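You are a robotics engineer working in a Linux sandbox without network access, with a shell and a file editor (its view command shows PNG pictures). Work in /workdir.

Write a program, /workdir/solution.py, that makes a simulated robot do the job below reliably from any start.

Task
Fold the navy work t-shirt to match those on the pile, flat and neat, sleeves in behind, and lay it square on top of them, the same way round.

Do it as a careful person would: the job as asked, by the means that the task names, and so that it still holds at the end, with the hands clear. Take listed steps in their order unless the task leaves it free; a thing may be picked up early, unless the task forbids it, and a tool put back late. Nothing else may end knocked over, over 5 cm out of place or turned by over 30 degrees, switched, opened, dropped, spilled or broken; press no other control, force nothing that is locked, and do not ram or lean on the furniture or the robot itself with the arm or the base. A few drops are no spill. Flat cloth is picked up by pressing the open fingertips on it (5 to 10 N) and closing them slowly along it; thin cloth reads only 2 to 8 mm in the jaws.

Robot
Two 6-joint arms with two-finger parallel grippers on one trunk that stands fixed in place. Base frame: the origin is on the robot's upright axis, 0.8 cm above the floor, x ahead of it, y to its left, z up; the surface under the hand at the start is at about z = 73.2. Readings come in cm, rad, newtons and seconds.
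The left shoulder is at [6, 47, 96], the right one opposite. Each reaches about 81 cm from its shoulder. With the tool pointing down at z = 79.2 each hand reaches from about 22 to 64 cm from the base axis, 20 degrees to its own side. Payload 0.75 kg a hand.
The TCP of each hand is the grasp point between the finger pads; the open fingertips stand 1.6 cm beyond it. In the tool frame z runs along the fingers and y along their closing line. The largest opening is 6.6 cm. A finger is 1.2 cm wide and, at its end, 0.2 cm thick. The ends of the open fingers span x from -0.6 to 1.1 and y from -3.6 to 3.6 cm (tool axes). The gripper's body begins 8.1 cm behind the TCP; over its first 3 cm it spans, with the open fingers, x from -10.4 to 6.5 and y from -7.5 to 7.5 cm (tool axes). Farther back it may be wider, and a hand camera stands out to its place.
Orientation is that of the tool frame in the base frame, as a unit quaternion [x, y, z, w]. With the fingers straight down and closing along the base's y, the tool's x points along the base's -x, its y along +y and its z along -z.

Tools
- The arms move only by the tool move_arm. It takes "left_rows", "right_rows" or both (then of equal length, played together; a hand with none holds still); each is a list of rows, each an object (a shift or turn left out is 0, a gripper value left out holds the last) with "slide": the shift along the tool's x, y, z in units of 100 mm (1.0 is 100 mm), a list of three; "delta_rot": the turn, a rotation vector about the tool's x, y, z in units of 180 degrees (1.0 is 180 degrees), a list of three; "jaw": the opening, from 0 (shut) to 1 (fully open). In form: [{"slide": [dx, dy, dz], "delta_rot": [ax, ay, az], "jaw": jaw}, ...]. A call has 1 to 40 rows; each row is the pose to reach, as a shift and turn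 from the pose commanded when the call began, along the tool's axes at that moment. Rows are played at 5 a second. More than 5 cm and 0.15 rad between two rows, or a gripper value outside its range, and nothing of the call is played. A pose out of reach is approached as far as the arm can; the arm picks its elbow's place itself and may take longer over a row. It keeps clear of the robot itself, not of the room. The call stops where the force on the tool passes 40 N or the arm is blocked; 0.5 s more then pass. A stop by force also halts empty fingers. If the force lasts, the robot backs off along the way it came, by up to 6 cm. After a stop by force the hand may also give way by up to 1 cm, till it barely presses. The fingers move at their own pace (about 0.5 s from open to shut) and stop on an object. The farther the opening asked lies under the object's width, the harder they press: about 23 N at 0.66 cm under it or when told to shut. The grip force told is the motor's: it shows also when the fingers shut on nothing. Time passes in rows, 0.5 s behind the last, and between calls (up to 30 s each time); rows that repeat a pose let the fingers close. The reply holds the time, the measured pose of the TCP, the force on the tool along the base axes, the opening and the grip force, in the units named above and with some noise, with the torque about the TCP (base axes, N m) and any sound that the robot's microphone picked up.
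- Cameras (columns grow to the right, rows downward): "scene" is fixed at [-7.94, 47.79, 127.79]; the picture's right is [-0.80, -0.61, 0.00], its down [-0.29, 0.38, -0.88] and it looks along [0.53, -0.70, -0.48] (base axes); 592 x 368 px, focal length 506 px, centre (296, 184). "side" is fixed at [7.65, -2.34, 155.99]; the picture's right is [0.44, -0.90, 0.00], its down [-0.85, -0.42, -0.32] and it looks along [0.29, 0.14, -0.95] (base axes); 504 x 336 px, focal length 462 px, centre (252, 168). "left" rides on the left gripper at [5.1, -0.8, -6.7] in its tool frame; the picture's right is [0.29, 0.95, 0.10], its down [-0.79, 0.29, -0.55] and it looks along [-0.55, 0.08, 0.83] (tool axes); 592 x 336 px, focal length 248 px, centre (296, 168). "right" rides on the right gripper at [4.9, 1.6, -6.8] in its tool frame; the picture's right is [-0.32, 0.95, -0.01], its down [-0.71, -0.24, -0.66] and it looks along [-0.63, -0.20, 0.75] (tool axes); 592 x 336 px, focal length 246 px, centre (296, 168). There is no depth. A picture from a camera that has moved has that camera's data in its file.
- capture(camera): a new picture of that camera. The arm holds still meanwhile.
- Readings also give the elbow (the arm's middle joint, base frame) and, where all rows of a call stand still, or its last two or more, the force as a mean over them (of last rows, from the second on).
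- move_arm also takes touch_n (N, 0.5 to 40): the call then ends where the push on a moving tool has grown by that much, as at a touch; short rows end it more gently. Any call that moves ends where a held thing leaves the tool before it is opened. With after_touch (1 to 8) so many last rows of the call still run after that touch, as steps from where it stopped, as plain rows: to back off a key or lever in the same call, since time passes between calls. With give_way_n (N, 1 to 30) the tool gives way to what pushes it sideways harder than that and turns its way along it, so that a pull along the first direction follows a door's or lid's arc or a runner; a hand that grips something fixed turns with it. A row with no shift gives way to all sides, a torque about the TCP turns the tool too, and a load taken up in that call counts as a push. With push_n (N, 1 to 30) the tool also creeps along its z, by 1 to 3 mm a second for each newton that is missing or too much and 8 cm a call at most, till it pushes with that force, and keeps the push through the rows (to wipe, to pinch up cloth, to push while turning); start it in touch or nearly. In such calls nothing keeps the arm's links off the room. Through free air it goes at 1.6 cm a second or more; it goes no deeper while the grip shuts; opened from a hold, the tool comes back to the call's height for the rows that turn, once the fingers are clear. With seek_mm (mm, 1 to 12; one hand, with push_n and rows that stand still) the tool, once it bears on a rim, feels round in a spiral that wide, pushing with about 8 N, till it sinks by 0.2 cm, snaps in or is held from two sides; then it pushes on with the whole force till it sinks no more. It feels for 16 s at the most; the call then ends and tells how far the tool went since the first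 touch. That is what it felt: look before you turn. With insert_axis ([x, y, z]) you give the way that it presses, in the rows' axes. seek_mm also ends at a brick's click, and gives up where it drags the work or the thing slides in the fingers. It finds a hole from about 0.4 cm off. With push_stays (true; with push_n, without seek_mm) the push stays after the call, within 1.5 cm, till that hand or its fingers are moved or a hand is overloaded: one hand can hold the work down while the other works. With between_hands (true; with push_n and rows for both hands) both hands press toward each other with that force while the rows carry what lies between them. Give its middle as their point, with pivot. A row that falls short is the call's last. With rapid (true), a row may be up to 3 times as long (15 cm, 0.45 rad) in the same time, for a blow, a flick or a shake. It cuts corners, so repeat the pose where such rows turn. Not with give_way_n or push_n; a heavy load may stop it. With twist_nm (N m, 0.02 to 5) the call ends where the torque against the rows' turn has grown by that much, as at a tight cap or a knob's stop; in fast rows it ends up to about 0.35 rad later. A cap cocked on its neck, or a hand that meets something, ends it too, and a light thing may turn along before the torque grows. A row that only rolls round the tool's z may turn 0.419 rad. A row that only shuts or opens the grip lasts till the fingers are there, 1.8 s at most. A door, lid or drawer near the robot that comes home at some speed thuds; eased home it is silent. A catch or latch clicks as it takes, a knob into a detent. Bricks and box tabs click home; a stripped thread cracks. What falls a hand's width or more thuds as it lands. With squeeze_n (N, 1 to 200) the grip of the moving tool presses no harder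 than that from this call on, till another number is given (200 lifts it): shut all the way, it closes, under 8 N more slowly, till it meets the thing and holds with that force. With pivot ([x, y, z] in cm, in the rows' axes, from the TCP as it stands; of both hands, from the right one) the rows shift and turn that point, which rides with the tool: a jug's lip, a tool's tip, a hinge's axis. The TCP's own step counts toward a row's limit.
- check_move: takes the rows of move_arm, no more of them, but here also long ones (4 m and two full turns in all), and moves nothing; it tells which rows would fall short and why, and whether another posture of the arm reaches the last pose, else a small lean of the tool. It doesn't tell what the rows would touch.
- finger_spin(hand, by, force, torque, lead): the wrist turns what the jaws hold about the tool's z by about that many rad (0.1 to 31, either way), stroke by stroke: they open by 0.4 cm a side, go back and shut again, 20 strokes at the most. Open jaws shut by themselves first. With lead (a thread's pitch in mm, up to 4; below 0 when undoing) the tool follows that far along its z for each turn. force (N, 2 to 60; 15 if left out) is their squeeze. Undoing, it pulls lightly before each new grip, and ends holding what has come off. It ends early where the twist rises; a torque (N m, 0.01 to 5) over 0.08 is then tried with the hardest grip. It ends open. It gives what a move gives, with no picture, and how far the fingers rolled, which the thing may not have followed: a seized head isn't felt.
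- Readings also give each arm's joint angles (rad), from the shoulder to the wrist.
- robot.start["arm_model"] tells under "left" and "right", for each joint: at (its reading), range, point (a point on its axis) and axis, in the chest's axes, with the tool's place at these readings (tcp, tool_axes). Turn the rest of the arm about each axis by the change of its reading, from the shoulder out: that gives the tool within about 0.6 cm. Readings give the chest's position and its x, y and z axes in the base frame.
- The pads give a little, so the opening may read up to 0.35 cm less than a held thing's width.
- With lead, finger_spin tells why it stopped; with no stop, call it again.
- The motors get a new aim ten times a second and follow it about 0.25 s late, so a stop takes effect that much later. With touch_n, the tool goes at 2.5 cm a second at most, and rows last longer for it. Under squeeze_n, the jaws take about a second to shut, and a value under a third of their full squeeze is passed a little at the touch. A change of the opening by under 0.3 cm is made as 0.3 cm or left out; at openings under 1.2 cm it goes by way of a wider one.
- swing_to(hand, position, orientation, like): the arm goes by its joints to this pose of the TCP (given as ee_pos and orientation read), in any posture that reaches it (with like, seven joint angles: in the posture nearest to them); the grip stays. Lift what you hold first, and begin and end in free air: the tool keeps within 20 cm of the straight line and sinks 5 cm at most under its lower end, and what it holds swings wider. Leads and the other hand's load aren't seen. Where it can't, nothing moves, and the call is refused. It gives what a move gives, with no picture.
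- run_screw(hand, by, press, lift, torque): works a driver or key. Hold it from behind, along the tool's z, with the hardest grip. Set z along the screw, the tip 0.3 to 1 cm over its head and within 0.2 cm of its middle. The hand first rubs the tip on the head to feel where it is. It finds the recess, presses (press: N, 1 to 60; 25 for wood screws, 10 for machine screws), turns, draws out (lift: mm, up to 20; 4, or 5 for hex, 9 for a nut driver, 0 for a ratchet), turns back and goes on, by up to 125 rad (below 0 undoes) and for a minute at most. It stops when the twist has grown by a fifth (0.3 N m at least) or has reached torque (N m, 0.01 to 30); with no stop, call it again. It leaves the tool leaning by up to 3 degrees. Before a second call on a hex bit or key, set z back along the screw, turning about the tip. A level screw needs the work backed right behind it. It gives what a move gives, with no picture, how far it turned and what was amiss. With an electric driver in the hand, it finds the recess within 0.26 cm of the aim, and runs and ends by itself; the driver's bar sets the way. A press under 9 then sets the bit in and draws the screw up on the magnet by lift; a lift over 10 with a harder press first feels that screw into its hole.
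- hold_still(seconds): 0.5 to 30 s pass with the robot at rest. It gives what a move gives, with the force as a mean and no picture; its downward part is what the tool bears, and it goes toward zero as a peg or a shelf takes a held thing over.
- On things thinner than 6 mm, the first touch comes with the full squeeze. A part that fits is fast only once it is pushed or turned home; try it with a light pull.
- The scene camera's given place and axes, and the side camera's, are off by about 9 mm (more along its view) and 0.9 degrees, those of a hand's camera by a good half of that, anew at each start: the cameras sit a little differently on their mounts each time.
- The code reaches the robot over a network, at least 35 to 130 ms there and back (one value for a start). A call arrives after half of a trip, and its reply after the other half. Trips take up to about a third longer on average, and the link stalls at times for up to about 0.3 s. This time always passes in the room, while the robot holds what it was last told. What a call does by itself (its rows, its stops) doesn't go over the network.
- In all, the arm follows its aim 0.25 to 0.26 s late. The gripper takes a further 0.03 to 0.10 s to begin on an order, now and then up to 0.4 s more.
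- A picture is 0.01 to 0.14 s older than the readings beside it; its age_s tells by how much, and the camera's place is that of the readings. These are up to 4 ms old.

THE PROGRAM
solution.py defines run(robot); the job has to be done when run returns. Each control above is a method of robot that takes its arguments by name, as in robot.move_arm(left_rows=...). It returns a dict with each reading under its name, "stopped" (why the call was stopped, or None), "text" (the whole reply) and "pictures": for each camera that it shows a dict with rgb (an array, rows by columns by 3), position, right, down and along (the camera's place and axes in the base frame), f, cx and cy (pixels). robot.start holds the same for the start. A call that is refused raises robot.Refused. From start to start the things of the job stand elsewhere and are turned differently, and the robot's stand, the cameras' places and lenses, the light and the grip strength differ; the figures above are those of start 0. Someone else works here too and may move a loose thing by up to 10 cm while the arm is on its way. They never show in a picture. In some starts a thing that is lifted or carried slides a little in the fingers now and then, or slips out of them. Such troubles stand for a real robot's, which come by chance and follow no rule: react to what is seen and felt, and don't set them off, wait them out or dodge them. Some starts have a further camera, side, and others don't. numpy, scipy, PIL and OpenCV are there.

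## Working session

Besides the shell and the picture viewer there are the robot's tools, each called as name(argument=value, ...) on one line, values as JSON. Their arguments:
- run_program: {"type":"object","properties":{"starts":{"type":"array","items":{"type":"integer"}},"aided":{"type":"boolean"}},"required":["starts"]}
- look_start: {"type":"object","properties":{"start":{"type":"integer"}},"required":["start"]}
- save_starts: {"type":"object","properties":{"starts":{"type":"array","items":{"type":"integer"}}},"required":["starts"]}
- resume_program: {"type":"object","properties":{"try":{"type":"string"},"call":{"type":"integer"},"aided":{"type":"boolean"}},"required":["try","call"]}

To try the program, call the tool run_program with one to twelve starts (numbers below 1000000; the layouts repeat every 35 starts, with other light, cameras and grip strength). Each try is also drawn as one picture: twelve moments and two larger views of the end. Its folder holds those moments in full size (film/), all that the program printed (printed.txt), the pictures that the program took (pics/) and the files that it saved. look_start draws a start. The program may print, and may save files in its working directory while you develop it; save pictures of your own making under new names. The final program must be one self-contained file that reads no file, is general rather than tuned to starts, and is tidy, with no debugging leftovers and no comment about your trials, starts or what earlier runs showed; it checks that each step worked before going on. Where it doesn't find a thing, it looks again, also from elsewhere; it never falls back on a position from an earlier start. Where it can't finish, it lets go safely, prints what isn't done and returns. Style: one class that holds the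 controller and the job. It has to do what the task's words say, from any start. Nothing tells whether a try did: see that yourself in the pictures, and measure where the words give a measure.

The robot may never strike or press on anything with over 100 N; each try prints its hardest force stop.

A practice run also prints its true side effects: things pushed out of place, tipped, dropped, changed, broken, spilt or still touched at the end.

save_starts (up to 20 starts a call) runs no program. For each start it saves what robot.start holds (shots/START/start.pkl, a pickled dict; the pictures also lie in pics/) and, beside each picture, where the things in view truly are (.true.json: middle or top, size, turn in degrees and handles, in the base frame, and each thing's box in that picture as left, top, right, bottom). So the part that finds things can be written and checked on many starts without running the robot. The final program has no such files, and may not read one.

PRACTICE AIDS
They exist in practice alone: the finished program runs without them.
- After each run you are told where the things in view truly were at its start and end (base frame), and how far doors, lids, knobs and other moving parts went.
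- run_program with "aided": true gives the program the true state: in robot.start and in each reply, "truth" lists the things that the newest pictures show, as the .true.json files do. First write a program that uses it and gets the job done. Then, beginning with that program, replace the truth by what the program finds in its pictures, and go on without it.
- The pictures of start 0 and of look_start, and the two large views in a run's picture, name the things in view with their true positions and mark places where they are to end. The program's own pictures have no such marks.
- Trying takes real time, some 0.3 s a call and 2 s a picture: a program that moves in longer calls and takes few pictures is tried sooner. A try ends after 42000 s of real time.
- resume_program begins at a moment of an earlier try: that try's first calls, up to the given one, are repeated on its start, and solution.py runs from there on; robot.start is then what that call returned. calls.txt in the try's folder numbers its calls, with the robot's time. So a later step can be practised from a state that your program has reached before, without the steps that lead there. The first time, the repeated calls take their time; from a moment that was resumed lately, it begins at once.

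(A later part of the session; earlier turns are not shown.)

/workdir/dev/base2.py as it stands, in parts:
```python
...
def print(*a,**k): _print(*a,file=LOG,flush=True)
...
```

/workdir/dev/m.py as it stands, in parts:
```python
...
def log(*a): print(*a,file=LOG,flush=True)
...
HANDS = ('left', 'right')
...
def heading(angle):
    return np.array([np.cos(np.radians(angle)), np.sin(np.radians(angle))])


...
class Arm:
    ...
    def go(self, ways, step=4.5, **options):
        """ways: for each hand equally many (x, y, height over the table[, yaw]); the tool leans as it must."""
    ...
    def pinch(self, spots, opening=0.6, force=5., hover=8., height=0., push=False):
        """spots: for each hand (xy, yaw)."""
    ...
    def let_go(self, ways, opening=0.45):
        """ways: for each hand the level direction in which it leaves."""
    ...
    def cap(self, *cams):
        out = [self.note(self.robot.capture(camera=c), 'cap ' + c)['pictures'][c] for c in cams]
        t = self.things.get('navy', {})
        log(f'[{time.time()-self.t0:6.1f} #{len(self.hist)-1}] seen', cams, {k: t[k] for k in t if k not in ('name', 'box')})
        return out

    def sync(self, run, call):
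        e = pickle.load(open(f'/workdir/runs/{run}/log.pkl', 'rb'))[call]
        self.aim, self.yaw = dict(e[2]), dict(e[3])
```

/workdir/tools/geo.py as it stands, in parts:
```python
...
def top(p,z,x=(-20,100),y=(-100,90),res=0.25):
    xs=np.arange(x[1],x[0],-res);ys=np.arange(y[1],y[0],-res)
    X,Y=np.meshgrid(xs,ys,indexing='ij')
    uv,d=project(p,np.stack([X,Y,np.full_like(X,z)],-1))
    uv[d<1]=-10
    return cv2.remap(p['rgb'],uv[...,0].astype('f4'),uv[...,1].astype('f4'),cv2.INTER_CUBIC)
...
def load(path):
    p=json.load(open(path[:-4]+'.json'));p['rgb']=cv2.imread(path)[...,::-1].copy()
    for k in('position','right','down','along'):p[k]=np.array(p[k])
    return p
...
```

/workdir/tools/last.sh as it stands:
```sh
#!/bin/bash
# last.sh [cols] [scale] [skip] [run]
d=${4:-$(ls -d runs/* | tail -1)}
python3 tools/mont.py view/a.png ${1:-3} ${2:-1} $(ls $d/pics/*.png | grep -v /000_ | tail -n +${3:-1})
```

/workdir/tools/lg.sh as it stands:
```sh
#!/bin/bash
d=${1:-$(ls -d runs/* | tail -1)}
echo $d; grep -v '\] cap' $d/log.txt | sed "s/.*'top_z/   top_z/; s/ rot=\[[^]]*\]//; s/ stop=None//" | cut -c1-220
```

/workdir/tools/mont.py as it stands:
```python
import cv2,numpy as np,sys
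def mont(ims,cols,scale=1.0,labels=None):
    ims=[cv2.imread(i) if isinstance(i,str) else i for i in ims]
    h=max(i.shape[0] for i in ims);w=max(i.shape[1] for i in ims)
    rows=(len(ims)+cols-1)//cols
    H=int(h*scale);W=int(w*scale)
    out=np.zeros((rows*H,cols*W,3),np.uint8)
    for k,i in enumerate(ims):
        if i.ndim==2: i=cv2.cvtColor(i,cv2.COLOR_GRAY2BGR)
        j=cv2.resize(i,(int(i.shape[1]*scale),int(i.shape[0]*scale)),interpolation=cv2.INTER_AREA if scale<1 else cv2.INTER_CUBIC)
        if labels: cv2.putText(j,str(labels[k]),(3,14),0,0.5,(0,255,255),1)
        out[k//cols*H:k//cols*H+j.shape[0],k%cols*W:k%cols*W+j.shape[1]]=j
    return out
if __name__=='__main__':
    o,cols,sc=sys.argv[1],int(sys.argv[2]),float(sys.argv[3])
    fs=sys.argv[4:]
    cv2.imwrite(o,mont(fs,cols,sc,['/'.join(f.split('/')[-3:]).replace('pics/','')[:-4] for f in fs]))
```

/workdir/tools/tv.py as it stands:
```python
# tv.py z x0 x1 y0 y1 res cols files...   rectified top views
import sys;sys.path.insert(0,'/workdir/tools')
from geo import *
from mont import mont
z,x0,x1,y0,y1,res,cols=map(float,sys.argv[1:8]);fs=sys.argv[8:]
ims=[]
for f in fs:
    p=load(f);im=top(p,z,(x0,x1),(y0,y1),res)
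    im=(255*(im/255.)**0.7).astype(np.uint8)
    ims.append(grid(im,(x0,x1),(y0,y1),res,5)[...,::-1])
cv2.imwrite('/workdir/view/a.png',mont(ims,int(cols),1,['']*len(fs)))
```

View /workdir/view/a.png

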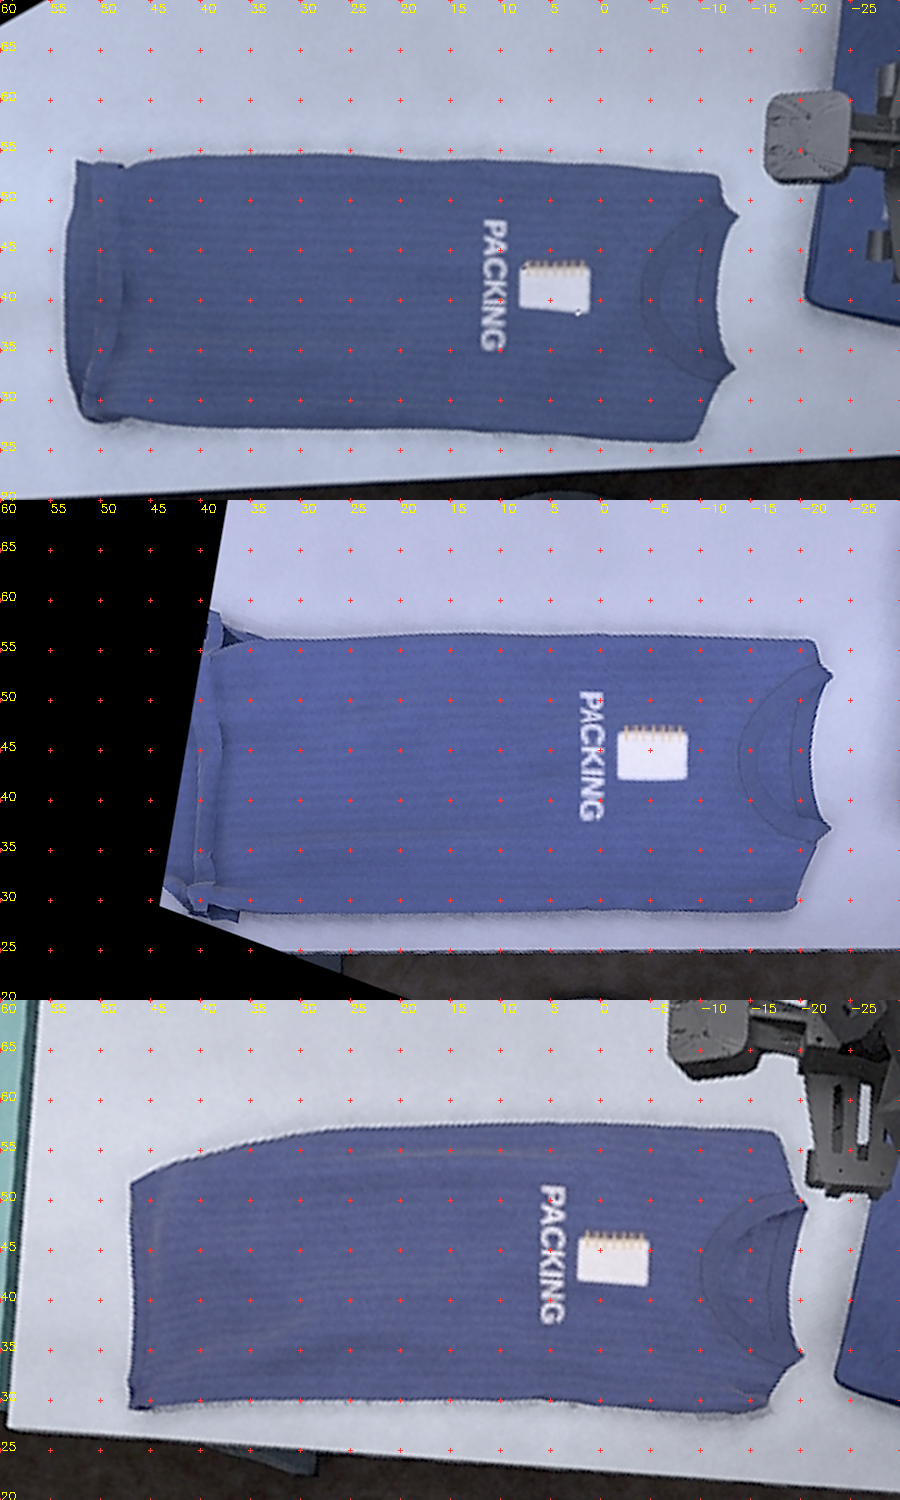

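```bash
cd /workdir && cat > dev/e11.py <<'E'
def run(robot):
    b=Arm(robot);b.sync('014_start10',33);b.table=73.1
    def held():
        if min(b.state[h+'_gripper_width'] for h in HANDS)<0.08: b.cap('left','right');raise RuntimeError('empty')
    l=np.array([54.6,14.]);r=np.array([31.9,14.])
    b.go(dict(left=[(*l,12,0)],right=[(*r,12,60)]))
    b.pinch({'left':(l,0),'right':(r,60)},opening=0.55);held();b.cap('left','right')
    def both(pts,w=11.2,**k): b.go(dict(left=[(*(np.array([x,y])+w*heading(a)),z,a) for x,y,z,a in pts],right=[(*(np.array([x,y])-w*heading(a)),z,a+60) for x,y,z,a in pts]),**k)
    both([(43,11,8,0),(43,-4,33,10),(46,-6,43,40),(62,-8,41,90)],hold=2,step=3.5);b.cap('side','scene','left','right')
    both([(58,-8,35,90),(30,-8,5,90),(28,-8,1.8,90)],step=3);b.cap('side')
    b.let_go({'left':(-0.3,0.5),'right':(-0.3,-0.5)})
    b.go(dict(left=[(42,35,35,0)],right=[(42,-42,35,90)]),jaw=1);b.cap('side','scene','right')
E
cat dev/m.py dev/e11.py > solution.py
```

```text
(no output)
```

resume_program(try="014_start10", call=33, aided=true)

```text
start 10: the program ran to its end; ended at 86 s after 18 calls; force stops 0; side effects: none; picture: runs/015_start10/film.png
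truly, at the start (base frame, cm): navy work t-shirt middle [48.0, 0.9, 74.8], its own corners (two of the hem, then the upper outer ends) [[30.6, -8.3, 73.3], [39.1, 20.2, 73.5], [62.7, 20.2, 73.6], [43.6, -17.6, 75.5]], the middle of its top edge [61.6, -0.3, 73.9], 31% lying open; folded work t-shirt middle [53.2, -44.4, 76.0], turned -94.0 degrees; folded work t-shirt middle [53.7, -45.6, 74.0], turned -96.0 degrees
truly, at the end (base frame, cm): navy work t-shirt middle [42.8, -9.3, 74.5], its own corners (two of the hem, then the upper outer ends) [[56.4, 1.1, 73.4], [50.4, -20.8, 73.2], [52.7, -22.6, 74.8], [51.8, -6.6, 73.7]], the middle of its top edge [58.8, -10.0, 73.3], 34% lying open; folded work t-shirt middle [53.2, -44.4, 76.0], turned -94.0 degrees; folded work t-shirt middle [53.7, -45.6, 74.0], turned -96.0 degrees; punch comb middle [57.7, 62.2, 76.7], turned -91.0 degrees
```

```bash
cd /workdir; tools/lg.sh | cut -c1-260 ; tools/last.sh 3 1
```

```text
runs/015_start10
[   1.7 t=60.3 #1] glide
    l tip=[53.99 14.48 83.98] err=[-0.61  0.48 -1.12] lean=4 F=[-7.6, 5.6, -0.8] w=6.58 g=0.1
    r tip=[32.04 13.68 84.37] err=[ 0.14 -0.32 -0.73] lean=24 F=[0.2, -1.6, 0.9] w=6.61 g=0.0
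[   4.3 t=61.5 #2] glide
    l tip=[54.02 14.44 74.06] err=[-0.58  0.44 -1.04] lean=0 F=[-5.5, 3.7, 1.4] w=3.6 g=0.1
    r tip=[32.3  13.28 74.88] err=[ 0.4  -0.72 -0.63] lean=22 F=[0.2, 0.1, 1.6] w=3.6 g=0.1
[  15.8 t=62.6 #3] press
    l tip=[54.91 13.82 73.47] err=[-0.1   0.13  0.22] lean=0 F=[-5.6, 4.5, 11.2] w=3.57 g=0.1
    r tip=[32.28 14.06 73.83] err=[ 0.67 -0.44  0.17] lean=22 F=[-2.9, -8.4, 9.4] w=3.6 g=0.0
[  98.0 t=68.2 #4] pinch
    l tip=[55.11 13.66 73.46] err=[ 0.1  -0.03  0.21] lean=0 F=[-2.4, -0.3, 10.2] w=0.7 g=17.9
    r tip=[32.5  14.1  73.74] err=[ 0.88 -0.41  0.08] lean=22 F=[-1.7, -7.3, 7.1] w=0.32 g=25.2
   top_z': 76.8, 'own_corners': [[56.1, 42.6, 73.3], [28.9, 37.7, 73.4], [46.1, -6.8, 73.8], [34.8, -2.8, 73.2]], 'lies_open': 0.52, 'neck': [43.6, -19.2, 73.3]}
[ 181.0 t=75.0 #7] glide
    l tip=[ 61.71   2.67 112.06] err=[-0.29 -0.53 -2.04] lean=64 F=[-4.5, 4.2, -3.9] w=0.52 g=33.1
    r tip=[ 61.68 -18.68 113.11] err=[-0.32  0.52 -0.99] lean=44 F=[-2.7, -1.1, -1.2] w=0.29 g=25.2
   top_z': 114.7, 'own_corners': [[61.8, 0.5, 81.3], [55.5, -22.1, 80.1], [61.2, -20.4, 87.4], [59.2, -7.5, 87.2]], 'lies_open': 0.1, 'neck': [61.8, -11.0, 82.3]}
[ 236.7 t=79.9 #12] glide
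    l tip=[28.48  3.29 74.72] err=[ 0.48  0.09 -0.18] lean=0 F=[0.0, -1.7, 2.5] w=0.49 g=32.9
    r tip=[ 27.6  -19.59  74.78] err=[-0.4  -0.39 -0.12] lean=14 F=[-2.5, -1.3, 1.7] w=0.26 g=24.8
   top_z': 77.8, 'own_corners': [[56.3, 1.1, 73.6], [50.5, -20.8, 73.2], [52.7, -22.6, 74.8], [51.8, -6.6, 73.7]], 'lies_open': 0.33, 'neck': [58.8, -10.0, 73.3]}
[ 256.2 t=81.7 #14] glide
    l tip=[27.45  4.87 81.12] err=[ 0.05  0.67 -1.78] lean=0 F=[1.9, -4.3, -1.6] w=2.99 g=0.1
    r tip=[ 27.41 -20.45  82.13] err=[ 0.01 -0.25 -0.77] lean=0 F=[2.3, 2.7, -1.1] w=2.96 g=0.2
[ 258.4 t=85.3 #15] glide
    l tip=[ 41.87  34.78 107.35] err=[-0.13 -0.22 -0.75] lean=0 F=[-4.3, 1.2, -2.6] w=6.58 g=0.1
    r tip=[ 41.85 -41.95 107.45] err=[-0.15  0.05 -0.65] lean=0 F=[-4.4, -0.8, -2.8] w=6.58 g=0.0
   top_z': 77.7, 'own_corners': [[56.4, 1.1, 73.4], [50.4, -20.8, 73.2], [52.7, -22.6, 74.8], [51.8, -6.6, 73.7]], 'lies_open': 0.34, 'neck': [58.8, -10.0, 73.3]}
```

View /workdir/view/a.png

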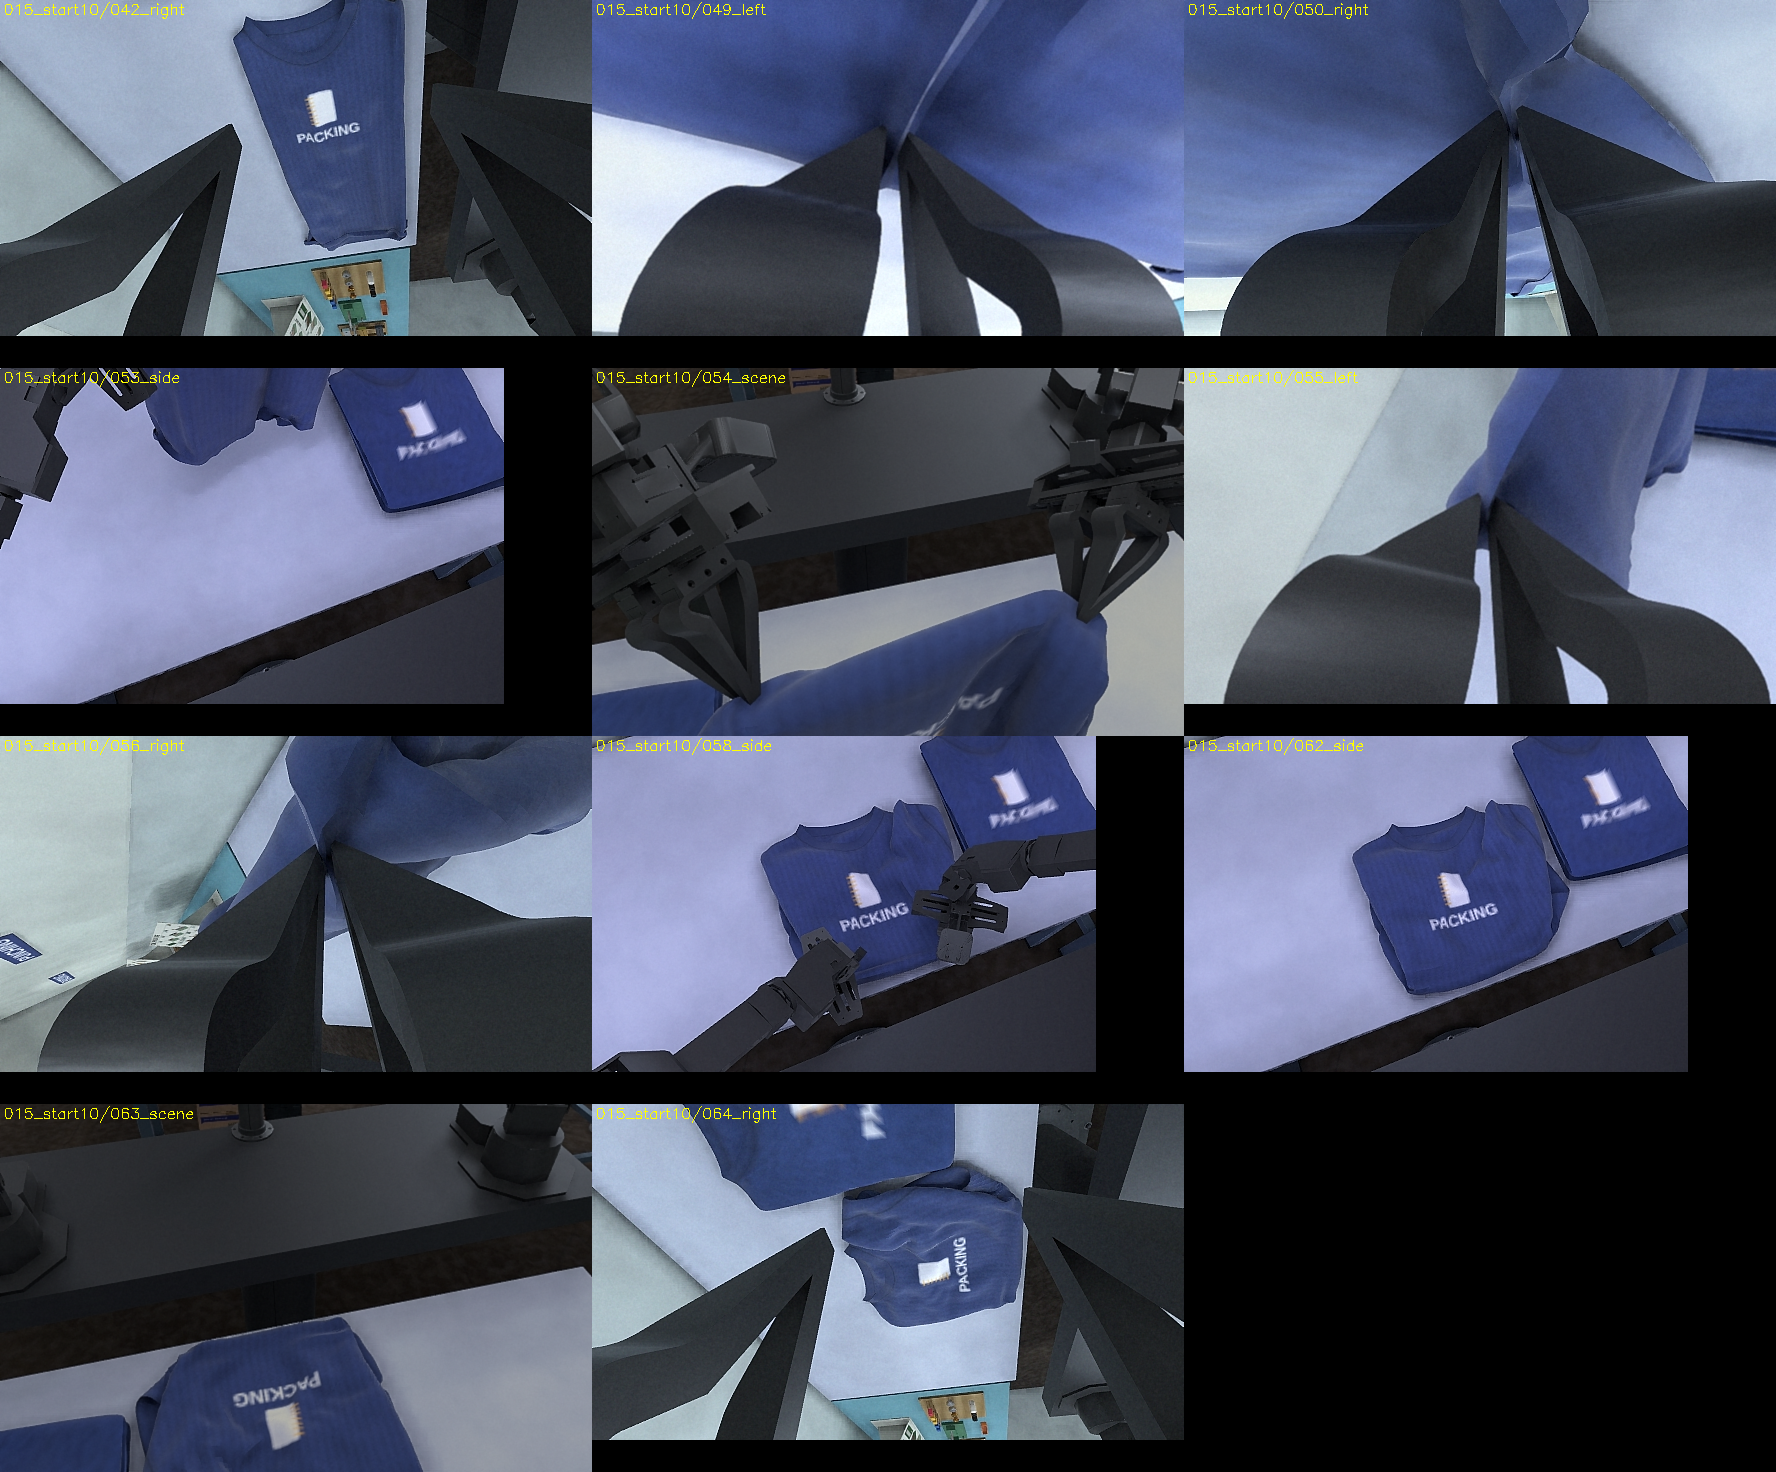

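```bash
cd /workdir
cat runs/007_start9/solution.py | sed -n '/^def run/,$p'; ls runs/007_start9/pics | grep png; cat runs/005_start3/solution.py | sed -n '/^def run/,$p'; ls runs/005_start3/pics | grep png; cat runs/007_start9/pics/$(ls runs/007_start9/pics | grep json | tail -1)
```

```text
def run(robot):
    b=Base(robot);print(time.time())
    t=b.shirt();zt=t['centre'][2]-1.7
    m=np.array(t['centre'])
    print(b.mount('left'),b.mount('right'))
    b.swing('right',[30,-45,115],tool(0));b.cap('right')
    b.swing('left',[30,45,115],tool(0));b.cap('left','side','scene')
    for h,sg in(('left',1),('right',-1)):
        for p,R in [([35,35*sg,118],tool(-45*sg)),([42,30*sg,116],tool(-90*sg)),([42,20*sg,106],tool(-90*sg,15,90*sg)),([34,12*sg,106],tool(0,15,180)),([40,8*sg,95],tool(0,20,180)),([42,40*sg,110],tool(0,15,180))]:
            b.go(**{h:(p,R)},step=4.5,turn=0.14);b.cap(h)
    b.save();print(time.time())
000_left.png
000_right.png
000_scene.png
000_side.png
002_right.png
004_left.png
005_side.png
006_scene.png
008_left.png
010_left.png
013_left.png
015_left.png
017_left.png
020_left.png
022_right.png
024_right.png
027_right.png
029_right.png
031_right.png
034_right.png
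def run(robot):
    b=Base(robot)
    print(os.getcwd())
    r=b.swing('right',[30,-45,110],tool())
    r=b.swing('left',[30,20,112],tool(0,15,180));b.cap('left')
    r=b.go(left=([35,15,114],tool(-45,0,180)));b.cap('left')
    print(r['text'],list(r['pictures']),list(r))
    r=b.go(left=([35,10,112],tool(-90,0,0)));b.cap('left')
    r=b.go(left=([35,10,100],tool(0,15,180)));b.cap('left')
    r=b.go(left=([35,20,90],tool(0)));b.cap('left')
    r=b.go(left=([38,5,90],tool(0)));b.cap('left')
    r=b.go(left=([45,42,85],tool(0)),right=([38,-40,105],tool(0,10,180)));b.cap('right')
    r=b.go(right=([30,-8,92],tool(0)));b.cap('right')
    r=b.go(left=([45,42,78],tool(0)))
    for z in np.arange(76.5,72.4,-0.5):
        b.go(left=([45,42,z],),hold=2)
    b.cap('left')
    b.go(left=([45,42,85],))
    b.save()
000_left.png
000_right.png
000_scene.png
000_side.png
003_left.png
006_left.png
008_left.png
011_left.png
013_left.png
015_left.png
018_right.png
020_right.png
033_left.png
{"position": [39.08, -37.87, 116.27], "right": [0.1824, 0.9801, -0.0778], "down": [0.9372, -0.1495, 0.315], "along": [0.2971, -0.1305, -0.9459], "f": 232.2, "cx": 296.0, "cy": 168.0, "age_s": 0.049}
```

```bash
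cd /workdir && python3 tools/tv.py 73.2 0 100 -75 70 0.3 4 runs/007_start9/pics/{005_side,006_scene,002_right,004_left,008_left,010_left,013_left,015_left,017_left,020_left,022_right,024_right,027_right,029_right,031_right,034_right}.png
```

```text
(no output)
```

View /workdir/view/a.png

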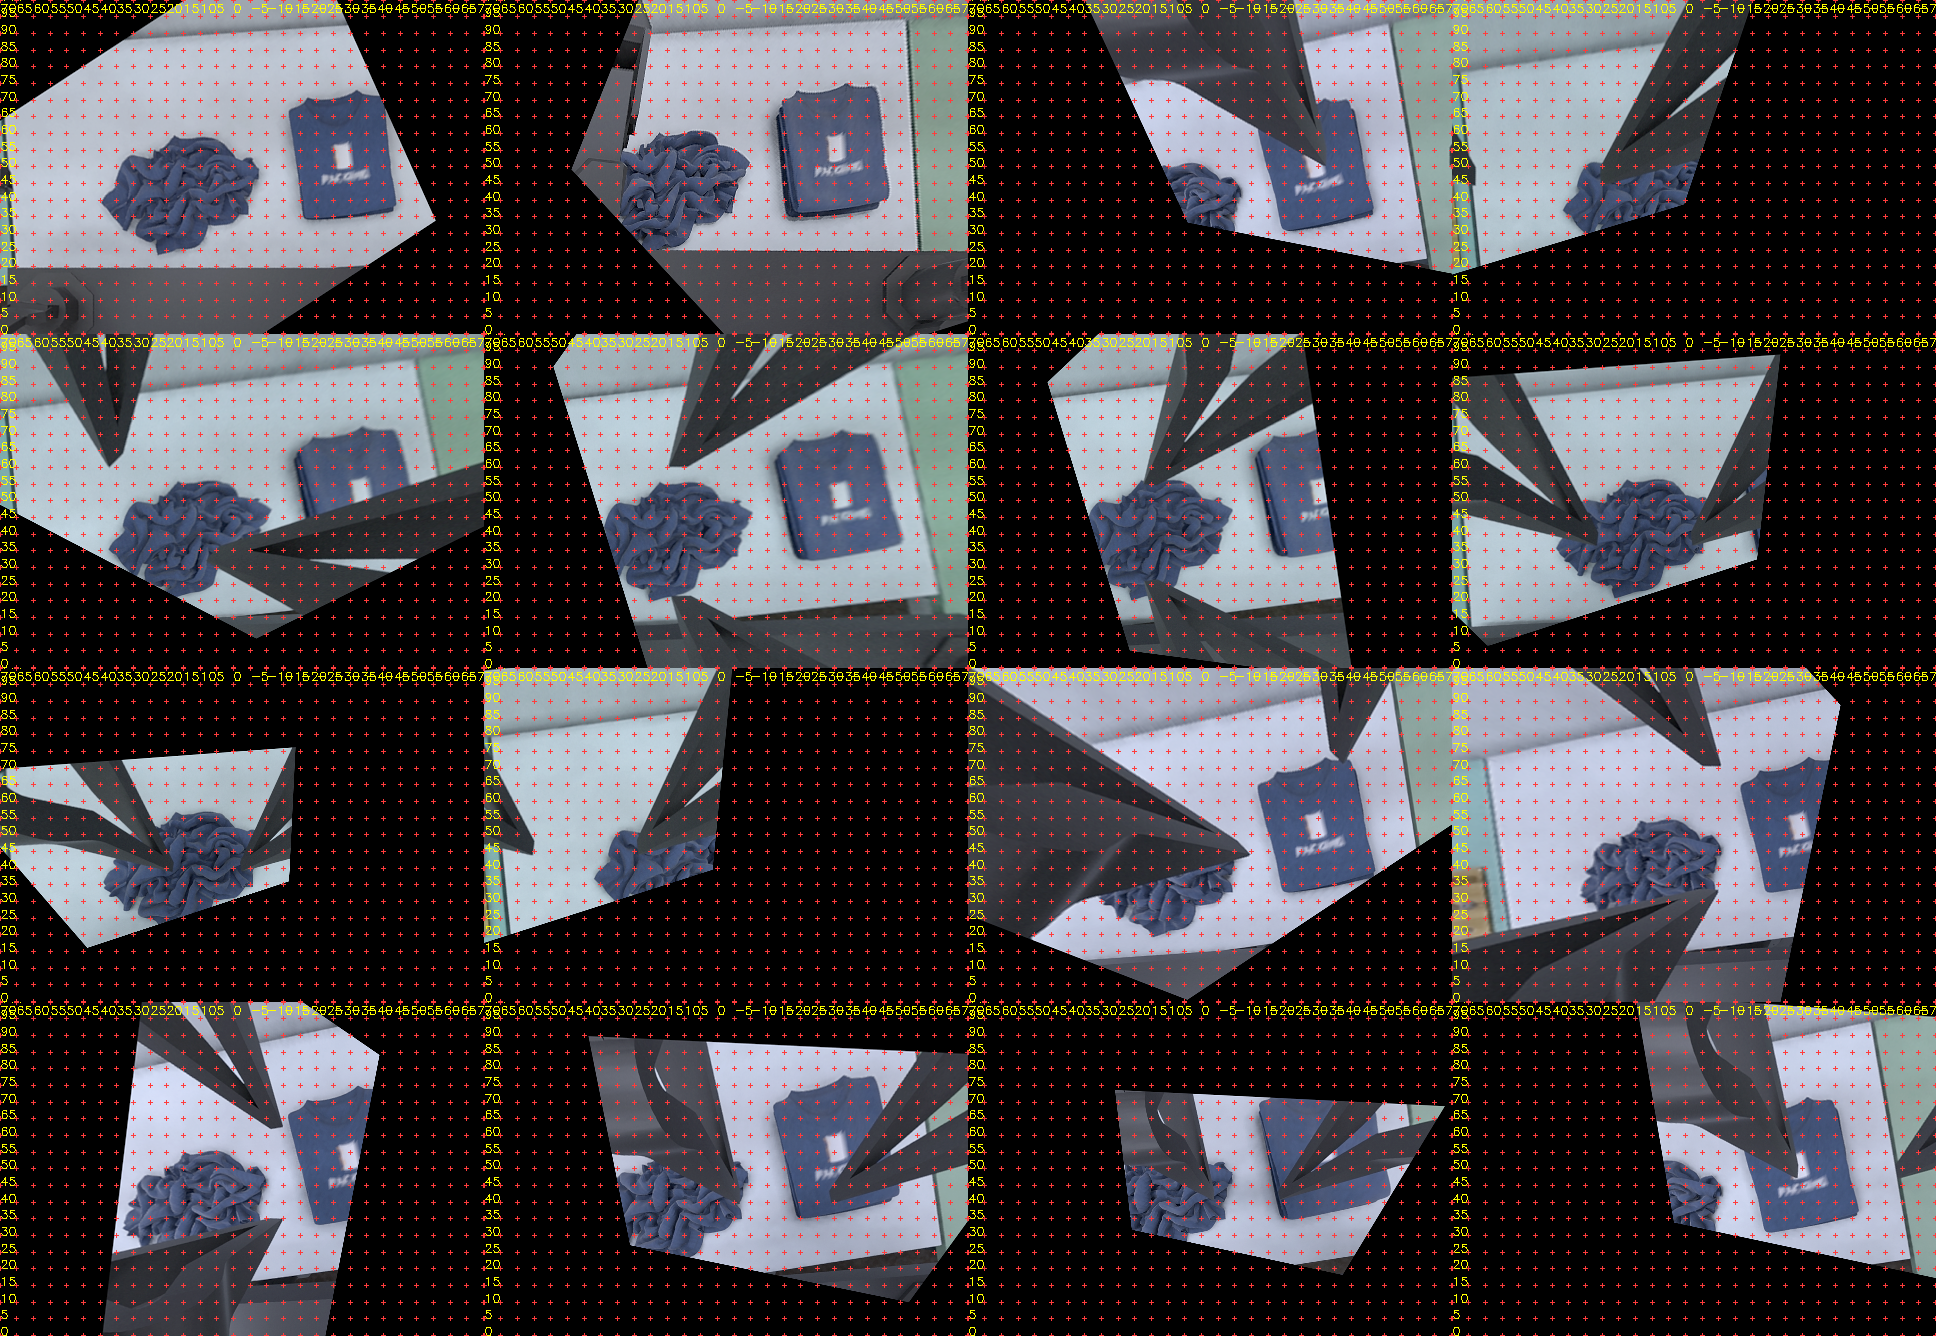

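```bash
cd /workdir && cat > tools/ba.py <<'E'
import sys;sys.path.insert(0,'/workdir/tools')
from geo import *
from scipy.optimize import least_squares
from scipy.spatial.transform import Rotation as Rot
import itertools,time
np.set_printoptions(precision=2,suppress=True,linewidth=170)
def views(run):
    L=[e for e in pickle.load(open(f'runs/{run}/log.pkl','rb')) if e[0].startswith('cap')]
    fs=[f for f in sorted(glob.glob(f'runs/{run}/pics/*.png')) if '/000_' not in f]
    V=[]
    for f,e in zip(fs,L):
        p=load(f);p['cam']=e[0][4:];assert p['cam'] in f;p['file']=f;p['truth']=e[1].get('truth')
        if p['cam'] in('left','right'):
            h=p['cam'];p['tcp']=np.array(e[1][h+'_ee_pos']);p['R']=Rot.from_quat(e[1][h+'_orientation']).as_matrix();p['q']=np.array(e[1][h+'_joint angles']);p['w']=e[1][h+'_gripper_width']
        p['state']=e[1]
        V.append(p)
    return V
def feats(p,zt,res=0.2):
    X,Y=(5,100),(-75,75)
    im=top(p,zt+3,X,Y,res);g=cv2.cvtColor(im,cv2.COLOR_RGB2GRAY)
    f=im.astype('f4');f=cv2.GaussianBlur(f,(0,0),1.5)
    blue=(f[...,2]>1.45*f[...,0]+3).astype('u1');blue=cv2.morphologyEx(blue,cv2.MORPH_OPEN,np.ones((5,5)));m=cv2.dilate(cv2.morphologyEx(blue,cv2.MORPH_CLOSE,np.ones((31,31))),np.ones((7,7)))
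    g=np.log(g.astype('f4')+12);g=np.clip(128+170*(g-cv2.GaussianBlur(g,(0,0),12)),0,255).astype('u1')
    S=cv2.SIFT_create(600,contrastThreshold=0.02);k=S.detect(g,m)
    u={}
    for a in k:a.angle=0;u[(round(a.pt[0],1),round(a.pt[1],1))]=a
    if len(u)<3:return None
    k,d=S.compute(g,list(u.values()))
    P=np.array([[X[1]-a.pt[1]*res,Y[1]-a.pt[0]*res,zt+3] for a in k]);r=P-p['position']
    return P,r/np.linalg.norm(r,axis=1)[:,None],np.sqrt(d/d.sum(1,keepdims=True))
def matches(V,zt):
    F=[feats(p,zt) for p in V];M=[]
    for i,j in itertools.combinations(range(len(V)),2):
        if F[i] is None or F[j] is None:continue
        D=np.sqrt(np.maximum(2-2*F[i][2]@F[j][2].T,0));D[np.linalg.norm(F[i][0][:,None]-F[j][0][None],axis=2)>14]=9
        a=np.arange(len(D));o=np.argsort(D,1);b=o[:,0];g=(D[a,b]<0.78*D[a,o[:,1]])&(D.argmin(0)[b]==a)&(D[a,b]<0.5)
        if g.sum()>=6:M+=[(i,j,F[i][1][x],F[j][1][y]) for x,y in list(zip(a[g],b[g]))[::max(1,g.sum()//30)]]
    return [np.array(x) for x in zip(*M)]
def resid(M,W,C):
    i,j,a,b=M;a=Rot.from_rotvec(W[i]).apply(a);b=Rot.from_rotvec(W[j]).apply(b);t=C[j]-C[i]
    return (np.cross(a,b)*t).sum(1)/np.sqrt((np.cross(t,a)**2).sum(1)+(np.cross(t,b)**2).sum(1))
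def rob(r,s): return np.sign(r)*np.sqrt(2*np.log1p((r/s)**2/2))
if __name__=='__main__':
  for run in sys.argv[1:]:
    V=views(run);zt=[t for p in V for t in p['truth'] or [] if t['name'].startswith('navy')][0]['centre'][2]-1.7
    M=matches(V,zt);n=len(V);C0=np.array([p['position'] for p in V]);hand=np.array(['tcp' in p for p in V])
    sg=np.where(hand[:,None],[.05]*3+[.6]*3,[.012]*3+[.7]*3);x=np.zeros(n*6)
    for s in(.05,.015,.004):
        def f(x):
            y=x.reshape(n,6)*sg;return np.r_[rob(resid(M,y[:,:3],C0+y[:,3:]),s),x]
        x=least_squares(f,x,max_nfev=25).x
    y=x.reshape(n,6)*sg;r=resid(M,y[:,:3],C0+y[:,3:]);print(run,len(r),'median px',np.median(abs(r))*240,'inl',np.mean(abs(r)<.008))
    for k,p in enumerate(V):
        print(p['file'][-14:],((M[0]==k)|(M[1]==k)).sum(),'base',np.degrees(y[k,:3]),'tool',np.degrees(p['R'].T@y[k,:3]) if hand[k] else '','dp',y[k,3:],p.get('q',''))
E
time python3 tools/ba.py 007_start9 007_start10 007_start8 007_start28
```

```text
Traceback (most recent call last):
  File "/workdir/tools/ba.py", line 45, in <module>
    V=views(run);zt=[t for p in V for t in p['truth'] or [] if t['name'].startswith('navy')][0]['centre'][2]-1.7
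  File "/workdir/tools/ba.py", line 14, in views
    h=p['cam'];p['tcp']=np.array(e[1][h+'_ee_pos']);p['R']=Rot.from_quat(e[1][h+'_orientation']).as_matrix();p['q']=np.array(e[1][h+'_joint angles']);p['w']=e[1][h+'_gripper_width']
                                 ~~~~^^^^^^^^^^^^^
KeyError: 'right_ee_pos'

real	0m0.443s
user	0m0.502s
sys	0m0.055s
```

```bash
cd /workdir && python3 - <<'E'
s=open('tools/ba.py').read()
s=s.replace("""    L=[e for e in pickle.load(open(f'runs/{run}/log.pkl','rb')) if e[0].startswith('cap')]
""","""    L=[];st={}
    for e in pickle.load(open(f'runs/{run}/log.pkl','rb')):
        st={**st,**e[1]}
        if e[0].startswith('cap'):L.append((e[0],st))
""")
open('tools/ba.py','w').write(s)
E
time python3 tools/ba.py 007_start9 007_start10 007_start8 007_start28
```

```text
007_start9 1991 median px 0.3259481986022269 inl 0.8794575590155701
/002_right.png 237 base [ 3.21 -1.06 -3.87] tool [-3.25 -1.04  3.84] dp [0.31 0.56 0.12] [ 0.09 -0.33  0.    1.62 -0.    1.86  0.09]
s/004_left.png 103 base [ 1.77 -0.87 -2.01] tool [-1.84 -0.88  1.95] dp [0.   0.13 0.17] [ 0.09 -0.33  0.    1.64 -0.    1.87  0.09]
s/005_side.png 488 base [-0.54  0.4   0.72] tool  dp [-0.06 -0.5  -0.49] 
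/006_scene.png 236 base [-0.96  0.73  0.24] tool  dp [-0.89 -0.49 -0.09] 
s/008_left.png 260 base [ 0.44 -2.5  -1.63] tool [-2.11 -1.46  1.6 ] dp [-0.29  0.37 -0.11] [ 0.39 -0.07  0.    1.26  0.    1.97 -0.39]
s/010_left.png 294 base [-0.18 -2.9  -1.78] tool [-2.92 -0.18  1.75] dp [-0.07 -0.11 -0.16] [ 0.43  0.23  0.    0.96 -0.    1.98 -1.13]
s/013_left.png 286 base [-0.55 -2.   -2.28] tool [-2.55 -0.49  1.67] dp [ 0.07 -0.51 -0.01] [ 0.73  0.47  0.    0.95 -0.2   1.91 -0.9 ]
s/015_left.png 261 base [-0.68 -1.4  -1.71] tool [ 0.19 -1.45  1.79] dp [-0.13  0.09 -0.14] [0.81 0.5  0.   0.93 0.2  1.93 0.86]
s/017_left.png 241 base [-1.12 -0.71 -1.71] tool [ 0.46 -0.76  1.98] dp [0.04 0.35 0.02] [0.77 0.86 0.   0.66 0.24 1.9  0.82]
s/020_left.png 97 base [ 0.8  -0.46 -1.57] tool [-1.23 -0.47  1.26] dp [ 0.17  0.35 -0.08] [0.17 0.24 0.   1.2  0.05 2.   0.18]
/022_right.png 277 base [ 2.78  0.6  -3.91] tool [-2.48 -1.53  3.85] dp [0.05 0.48 0.41] [ 0.39 -0.07  0.    1.27 -0.    1.96 -0.38]
/024_right.png 243 base [ 2.86  0.72 -3.78] tool [-0.81 -2.92  3.7 ] dp [-0.04 -0.35 -0.09] [ 0.44  0.23  0.    0.96 -0.    1.98 -1.12]
/027_right.png 285 base [ 2.8   0.33 -3.94] tool [-1.36 -2.9   3.65] dp [-0.38 -0.35 -0.14] [ 0.73  0.48  0.    0.94 -0.2   1.92 -0.9 ]
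/029_right.png 350 base [ 2.09  1.83 -4.5 ] tool [-3.27  1.94  3.67] dp [0.49 0.21 0.6 ] [0.81 0.5  0.   0.94 0.2  1.92 0.85]
/031_right.png 127 base [ 2.71  1.52 -4.71] tool [-4.18  1.65  3.42] dp [ 0.37 -0.14  0.2 ] [0.77 0.86 0.   0.66 0.24 1.89 0.82]
/034_right.png 197 base [ 3.27 -0.98 -4.3 ] tool [-4.42 -0.92  3.11] dp [ 0.12 -0.36 -0.37] [0.17 0.24 0.   1.2  0.05 2.   0.2 ]
007_start10 1564 median px 0.3279072134925495 inl 0.8957800511508951
/002_right.png 126 base [ 3.7  -0.35 -2.03] tool [-3.73 -0.36  1.97] dp [ 0.15  0.4  -0.19] [ 0.09 -0.33  0.    1.62  0.    1.87  0.09]
s/004_left.png 201 base [ 1.09 -1.05  5.05] tool [-1.02 -1.04 -5.07] dp [0.42 0.36 0.09] [ 0.09 -0.33  0.    1.62  0.    1.87  0.09]
s/005_side.png 379 base [ 0.55  0.01 -0.25] tool  dp [-0.18  0.49  0.49] 
/006_scene.png 116 base [-0.29  0.18 -0.12] tool  dp [-0.1   0.22 -0.15] 
s/008_left.png 257 base [ 0.51 -1.99  5.42] tool [-1.67 -1.1  -5.44] dp [ 0.04 -0.27 -0.12] [ 0.39 -0.08  0.    1.27  0.    1.96 -0.39]
s/010_left.png 300 base [-0.34 -2.16  5.13] tool [-2.11 -0.48 -5.14] dp [-0.37 -0.06 -0.43] [ 0.43  0.22  0.    0.96  0.    1.98 -1.12]
s/013_left.png 244 base [-0.52 -3.51  4.45] tool [-2.19 -0.58 -5.22] dp [-0.36 -0.35  0.  ] [ 0.73  0.47  0.    0.96 -0.2   1.91 -0.9 ]
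s/015_left.png 259 base [ 0.98 -2.92  4.66] tool [ 0.38 -2.79 -4.82] dp [-0.1  -0.01 -0.35] [0.81 0.49 0.   0.94 0.2  1.92 0.86]
s/017_left.png 207 base [ 2.18 -3.1   4.83] tool [-0.31 -2.97 -5.36] dp [-0.12 -0.55 -0.38] [0.77 0.85 0.   0.68 0.24 1.89 0.81]
s/020_left.png 143 base [ 2.15 -0.68  4.35] tool [-0.75 -0.65 -4.8 ] dp [ 0.85  0.41 -0.13] [0.17 0.24 0.   1.21 0.05 2.   0.19]
/022_right.png 191 base [ 2.98  1.04 -1.86] tool [-2.89 -1.33  1.81] dp [0.07 0.23 0.04] [ 0.39 -0.08  0.    1.28 -0.    1.96 -0.39]
/024_right.png 158 base [ 2.86  1.18 -1.92] tool [-1.24 -2.87  1.87] dp [-0.07 -0.05  0.2 ] [ 0.44  0.22  0.    0.97 -0.    1.97 -1.12]
/027_right.png 174 base [ 2.61  1.67 -2.54] tool [-2.26 -2.68  1.93] dp [ 0.28 -0.3  -0.09] [ 0.73  0.47  0.    0.96 -0.2   1.92 -0.9 ]
/029_right.png 137 base [ 1.23  1.76 -2.02] tool [-1.73  1.8   1.56] dp [-0.2  -0.14  0.64] [0.81 0.49 0.   0.95 0.2  1.92 0.85]
/031_right.png 125 base [ 0.94  0.4  -1.98] tool [-1.58  0.45  1.5 ] dp [-0.4  -0.17  0.3 ] [0.77 0.86 0.   0.65 0.25 1.91 0.82]
/034_right.png 111 base [ 3.16  0.02 -2.51] tool [-3.76  0.06  1.44] dp [ 0.02 -0.01  0.16] [0.17 0.24 0.   1.21 0.05 1.99 0.19]
007_start8 1922 median px 0.364339477967836 inl 0.8891779396462018
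/002_right.png 192 base [ 0.38 -0.05 -1.46] tool [-0.4  -0.04  1.45] dp [0.03 0.3  0.35] [ 0.09 -0.33  0.    1.62 -0.    1.87  0.09]
s/004_left.png 200 base [ 0.25 -0.27  1.2 ] tool [-0.24 -0.26 -1.2 ] dp [-0.01 -0.33  0.08] [ 0.09 -0.33  0.    1.62 -0.    1.87  0.09]
s/005_side.png 352 base [-0.03 -0.18  0.07] tool  dp [-0.12  0.07 -0.11] 
/006_scene.png 183 base [ 0.48 -0.06 -0.44] tool  dp [-0.23  0.37 -0.07] 
s/008_left.png 157 base [ 0.2  -0.62  0.92] tool [-0.56 -0.31 -0.93] dp [ 0.2  -0.1  -0.14] [ 0.39 -0.07  0.    1.27 -0.    1.97 -0.39]
s/010_left.png 356 base [-0.76 -0.8   1.08] tool [-0.78 -0.79 -1.07] dp [ 0.1   0.43 -0.41] [ 0.44  0.23  0.    0.96  0.    1.98 -1.12]
s/013_left.png 358 base [-0.1  -1.12  0.75] tool [-0.88 -0.11 -1.03] dp [0.1 0.1 0.2] [ 0.73  0.47  0.    0.95 -0.2   1.91 -0.9 ]
s/015_left.png 259 base [ 1.35 -0.88  0.9 ] tool [-1.04 -0.85 -1.27] dp [-0.21 -0.13  0.22] [0.81 0.49 0.   0.94 0.2  1.92 0.85]
s/017_left.png 206 base [ 0.75 -2.76  1.13] tool [-0.27 -2.73 -1.39] dp [-0.91  0.24  0.01] [0.77 0.87 0.   0.63 0.25 1.91 0.83]
s/020_left.png 118 base [ 0.14 -0.13  0.89] tool [ 0.14 -0.12 -0.9 ] dp [ 0.27  0.07 -0.04] [0.17 0.24 0.   1.2  0.05 2.   0.19]
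/022_right.png 327 base [ 0.75  0.27 -1.36] tool [-0.76 -0.35  1.34] dp [0.39 0.12 0.19] [ 0.39 -0.07  0.    1.27  0.    1.97 -0.39]
/024_right.png 272 base [ 1.08 -0.12 -1.26] tool [ 0.1  -1.11  1.23] dp [ 0.27  0.18 -0.17] [ 0.44  0.22  0.    0.96  0.    1.98 -1.12]
/027_right.png 272 base [ 1.89  0.14 -1.62] tool [-0.55 -1.93  1.48] dp [ 0.35 -0.39 -0.66] [ 0.73  0.46  0.    0.96 -0.2   1.91 -0.9 ]
/029_right.png 219 base [ 0.65  0.77 -1.14] tool [-0.93  0.8   0.9 ] dp [-0.03 -0.39  0.17] [0.81 0.5  0.   0.93 0.2  1.92 0.86]
/031_right.png 208 base [ 0.14  0.5  -1.8 ] tool [-0.77  0.54  1.62] dp [-0.1  -0.38  0.17] [0.77 0.85 0.   0.68 0.25 1.89 0.81]
/034_right.png 165 base [ 0.23 -0.25 -1.48] tool [-0.67 -0.23  1.35] dp [-0.19 -0.03  0.18] [0.17 0.25 0.   1.19 0.05 2.   0.19]
007_start28 1445 median px 0.36171878433891846 inl 0.9003460207612457
/002_right.png 167 base [1.78 0.27 1.47] tool [-1.77  0.26 -1.49] dp [ 0.04  0.21 -0.18] [ 0.09 -0.34  0.    1.63  0.    1.86  0.08]
s/004_left.png 97 base [-2.49  0.23 -0.64] tool [2.48 0.23 0.68] dp [-0.05 -0.21 -0.17] [ 0.09 -0.33  0.    1.62 -0.    1.87  0.09]
s/005_side.png 395 base [-0.28 -0.29 -0.58] tool  dp [ 0.09  0.15 -0.06] 
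/006_scene.png 196 base [-0.21 -0.42 -0.41] tool  dp [ 0.55 -0.43  0.45] 
s/008_left.png 74 base [-1.55  1.75 -0.68] tool [2.32 0.18 0.71] dp [-0.01  0.11  0.29] [ 0.39 -0.07  0.    1.27  0.    1.97 -0.39]
s/010_left.png 227 base [-1.55  0.97 -0.94] tool [ 0.98 -1.52  0.98] dp [-0.42  0.29 -0.68] [ 0.44  0.22  0.    0.97 -0.    1.97 -1.12]
s/013_left.png 264 base [-1.04  1.42 -0.17] tool [ 1.31 -1.05  0.57] dp [-0.4   0.51 -0.44] [ 0.72  0.47  0.    0.96 -0.2   1.91 -0.91]
s/015_left.png 116 base [-0.48  1.19  0.1 ] tool [0.49 1.19 0.07] dp [-0.02  0.06  0.26] [0.81 0.49 0.   0.94 0.2  1.92 0.85]
s/017_left.png 105 base [-0.79  0.65  0.75] tool [ 1.    0.67 -0.41] dp [-0.09  0.4   0.39] [0.77 0.87 0.   0.64 0.25 1.91 0.82]
s/020_left.png 25 base [-2.55 -0.35  0.17] tool [ 2.49 -0.33  0.6 ] dp [ 0.   -0.16  0.19] [0.17 0.24 0.   1.19 0.05 2.01 0.19]
/022_right.png 253 base [1.81 0.37 1.55] tool [-1.53 -0.98 -1.59] dp [ 0.1   0.03 -0.13] [ 0.39 -0.07  0.    1.27  0.    1.97 -0.38]
/024_right.png 185 base [2.36 0.24 1.52] tool [-0.26 -2.33 -1.57] dp [ 0.17 -0.06 -0.12] [ 0.44  0.22  0.    0.97  0.    1.98 -1.12]
/027_right.png 188 base [2.4  0.8  0.84] tool [-0.52 -2.39 -1.07] dp [ 0.   -0.24 -0.14] [ 0.73  0.47  0.    0.95 -0.2   1.91 -0.9 ]
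/029_right.png 230 base [2.22 1.21 1.32] tool [-1.75  1.16 -1.93] dp [ 0.23 -0.67  0.34] [0.81 0.5  0.   0.94 0.2  1.92 0.85]
/031_right.png 210 base [ 1.39 -0.15  1.  ] tool [-0.95 -0.16 -1.43] dp [-0.07 -0.07  0.12] [0.77 0.86 0.   0.65 0.25 1.9  0.82]
/034_right.png 158 base [2.17 0.63 1.05] tool [-1.76  0.63 -1.65] dp [ 0.06 -0.01 -0.02] [0.17 0.24 0.   1.2  0.05 2.   0.19]
real	0m14.877s
user	0m23.839s
sys	0m0.579s
```

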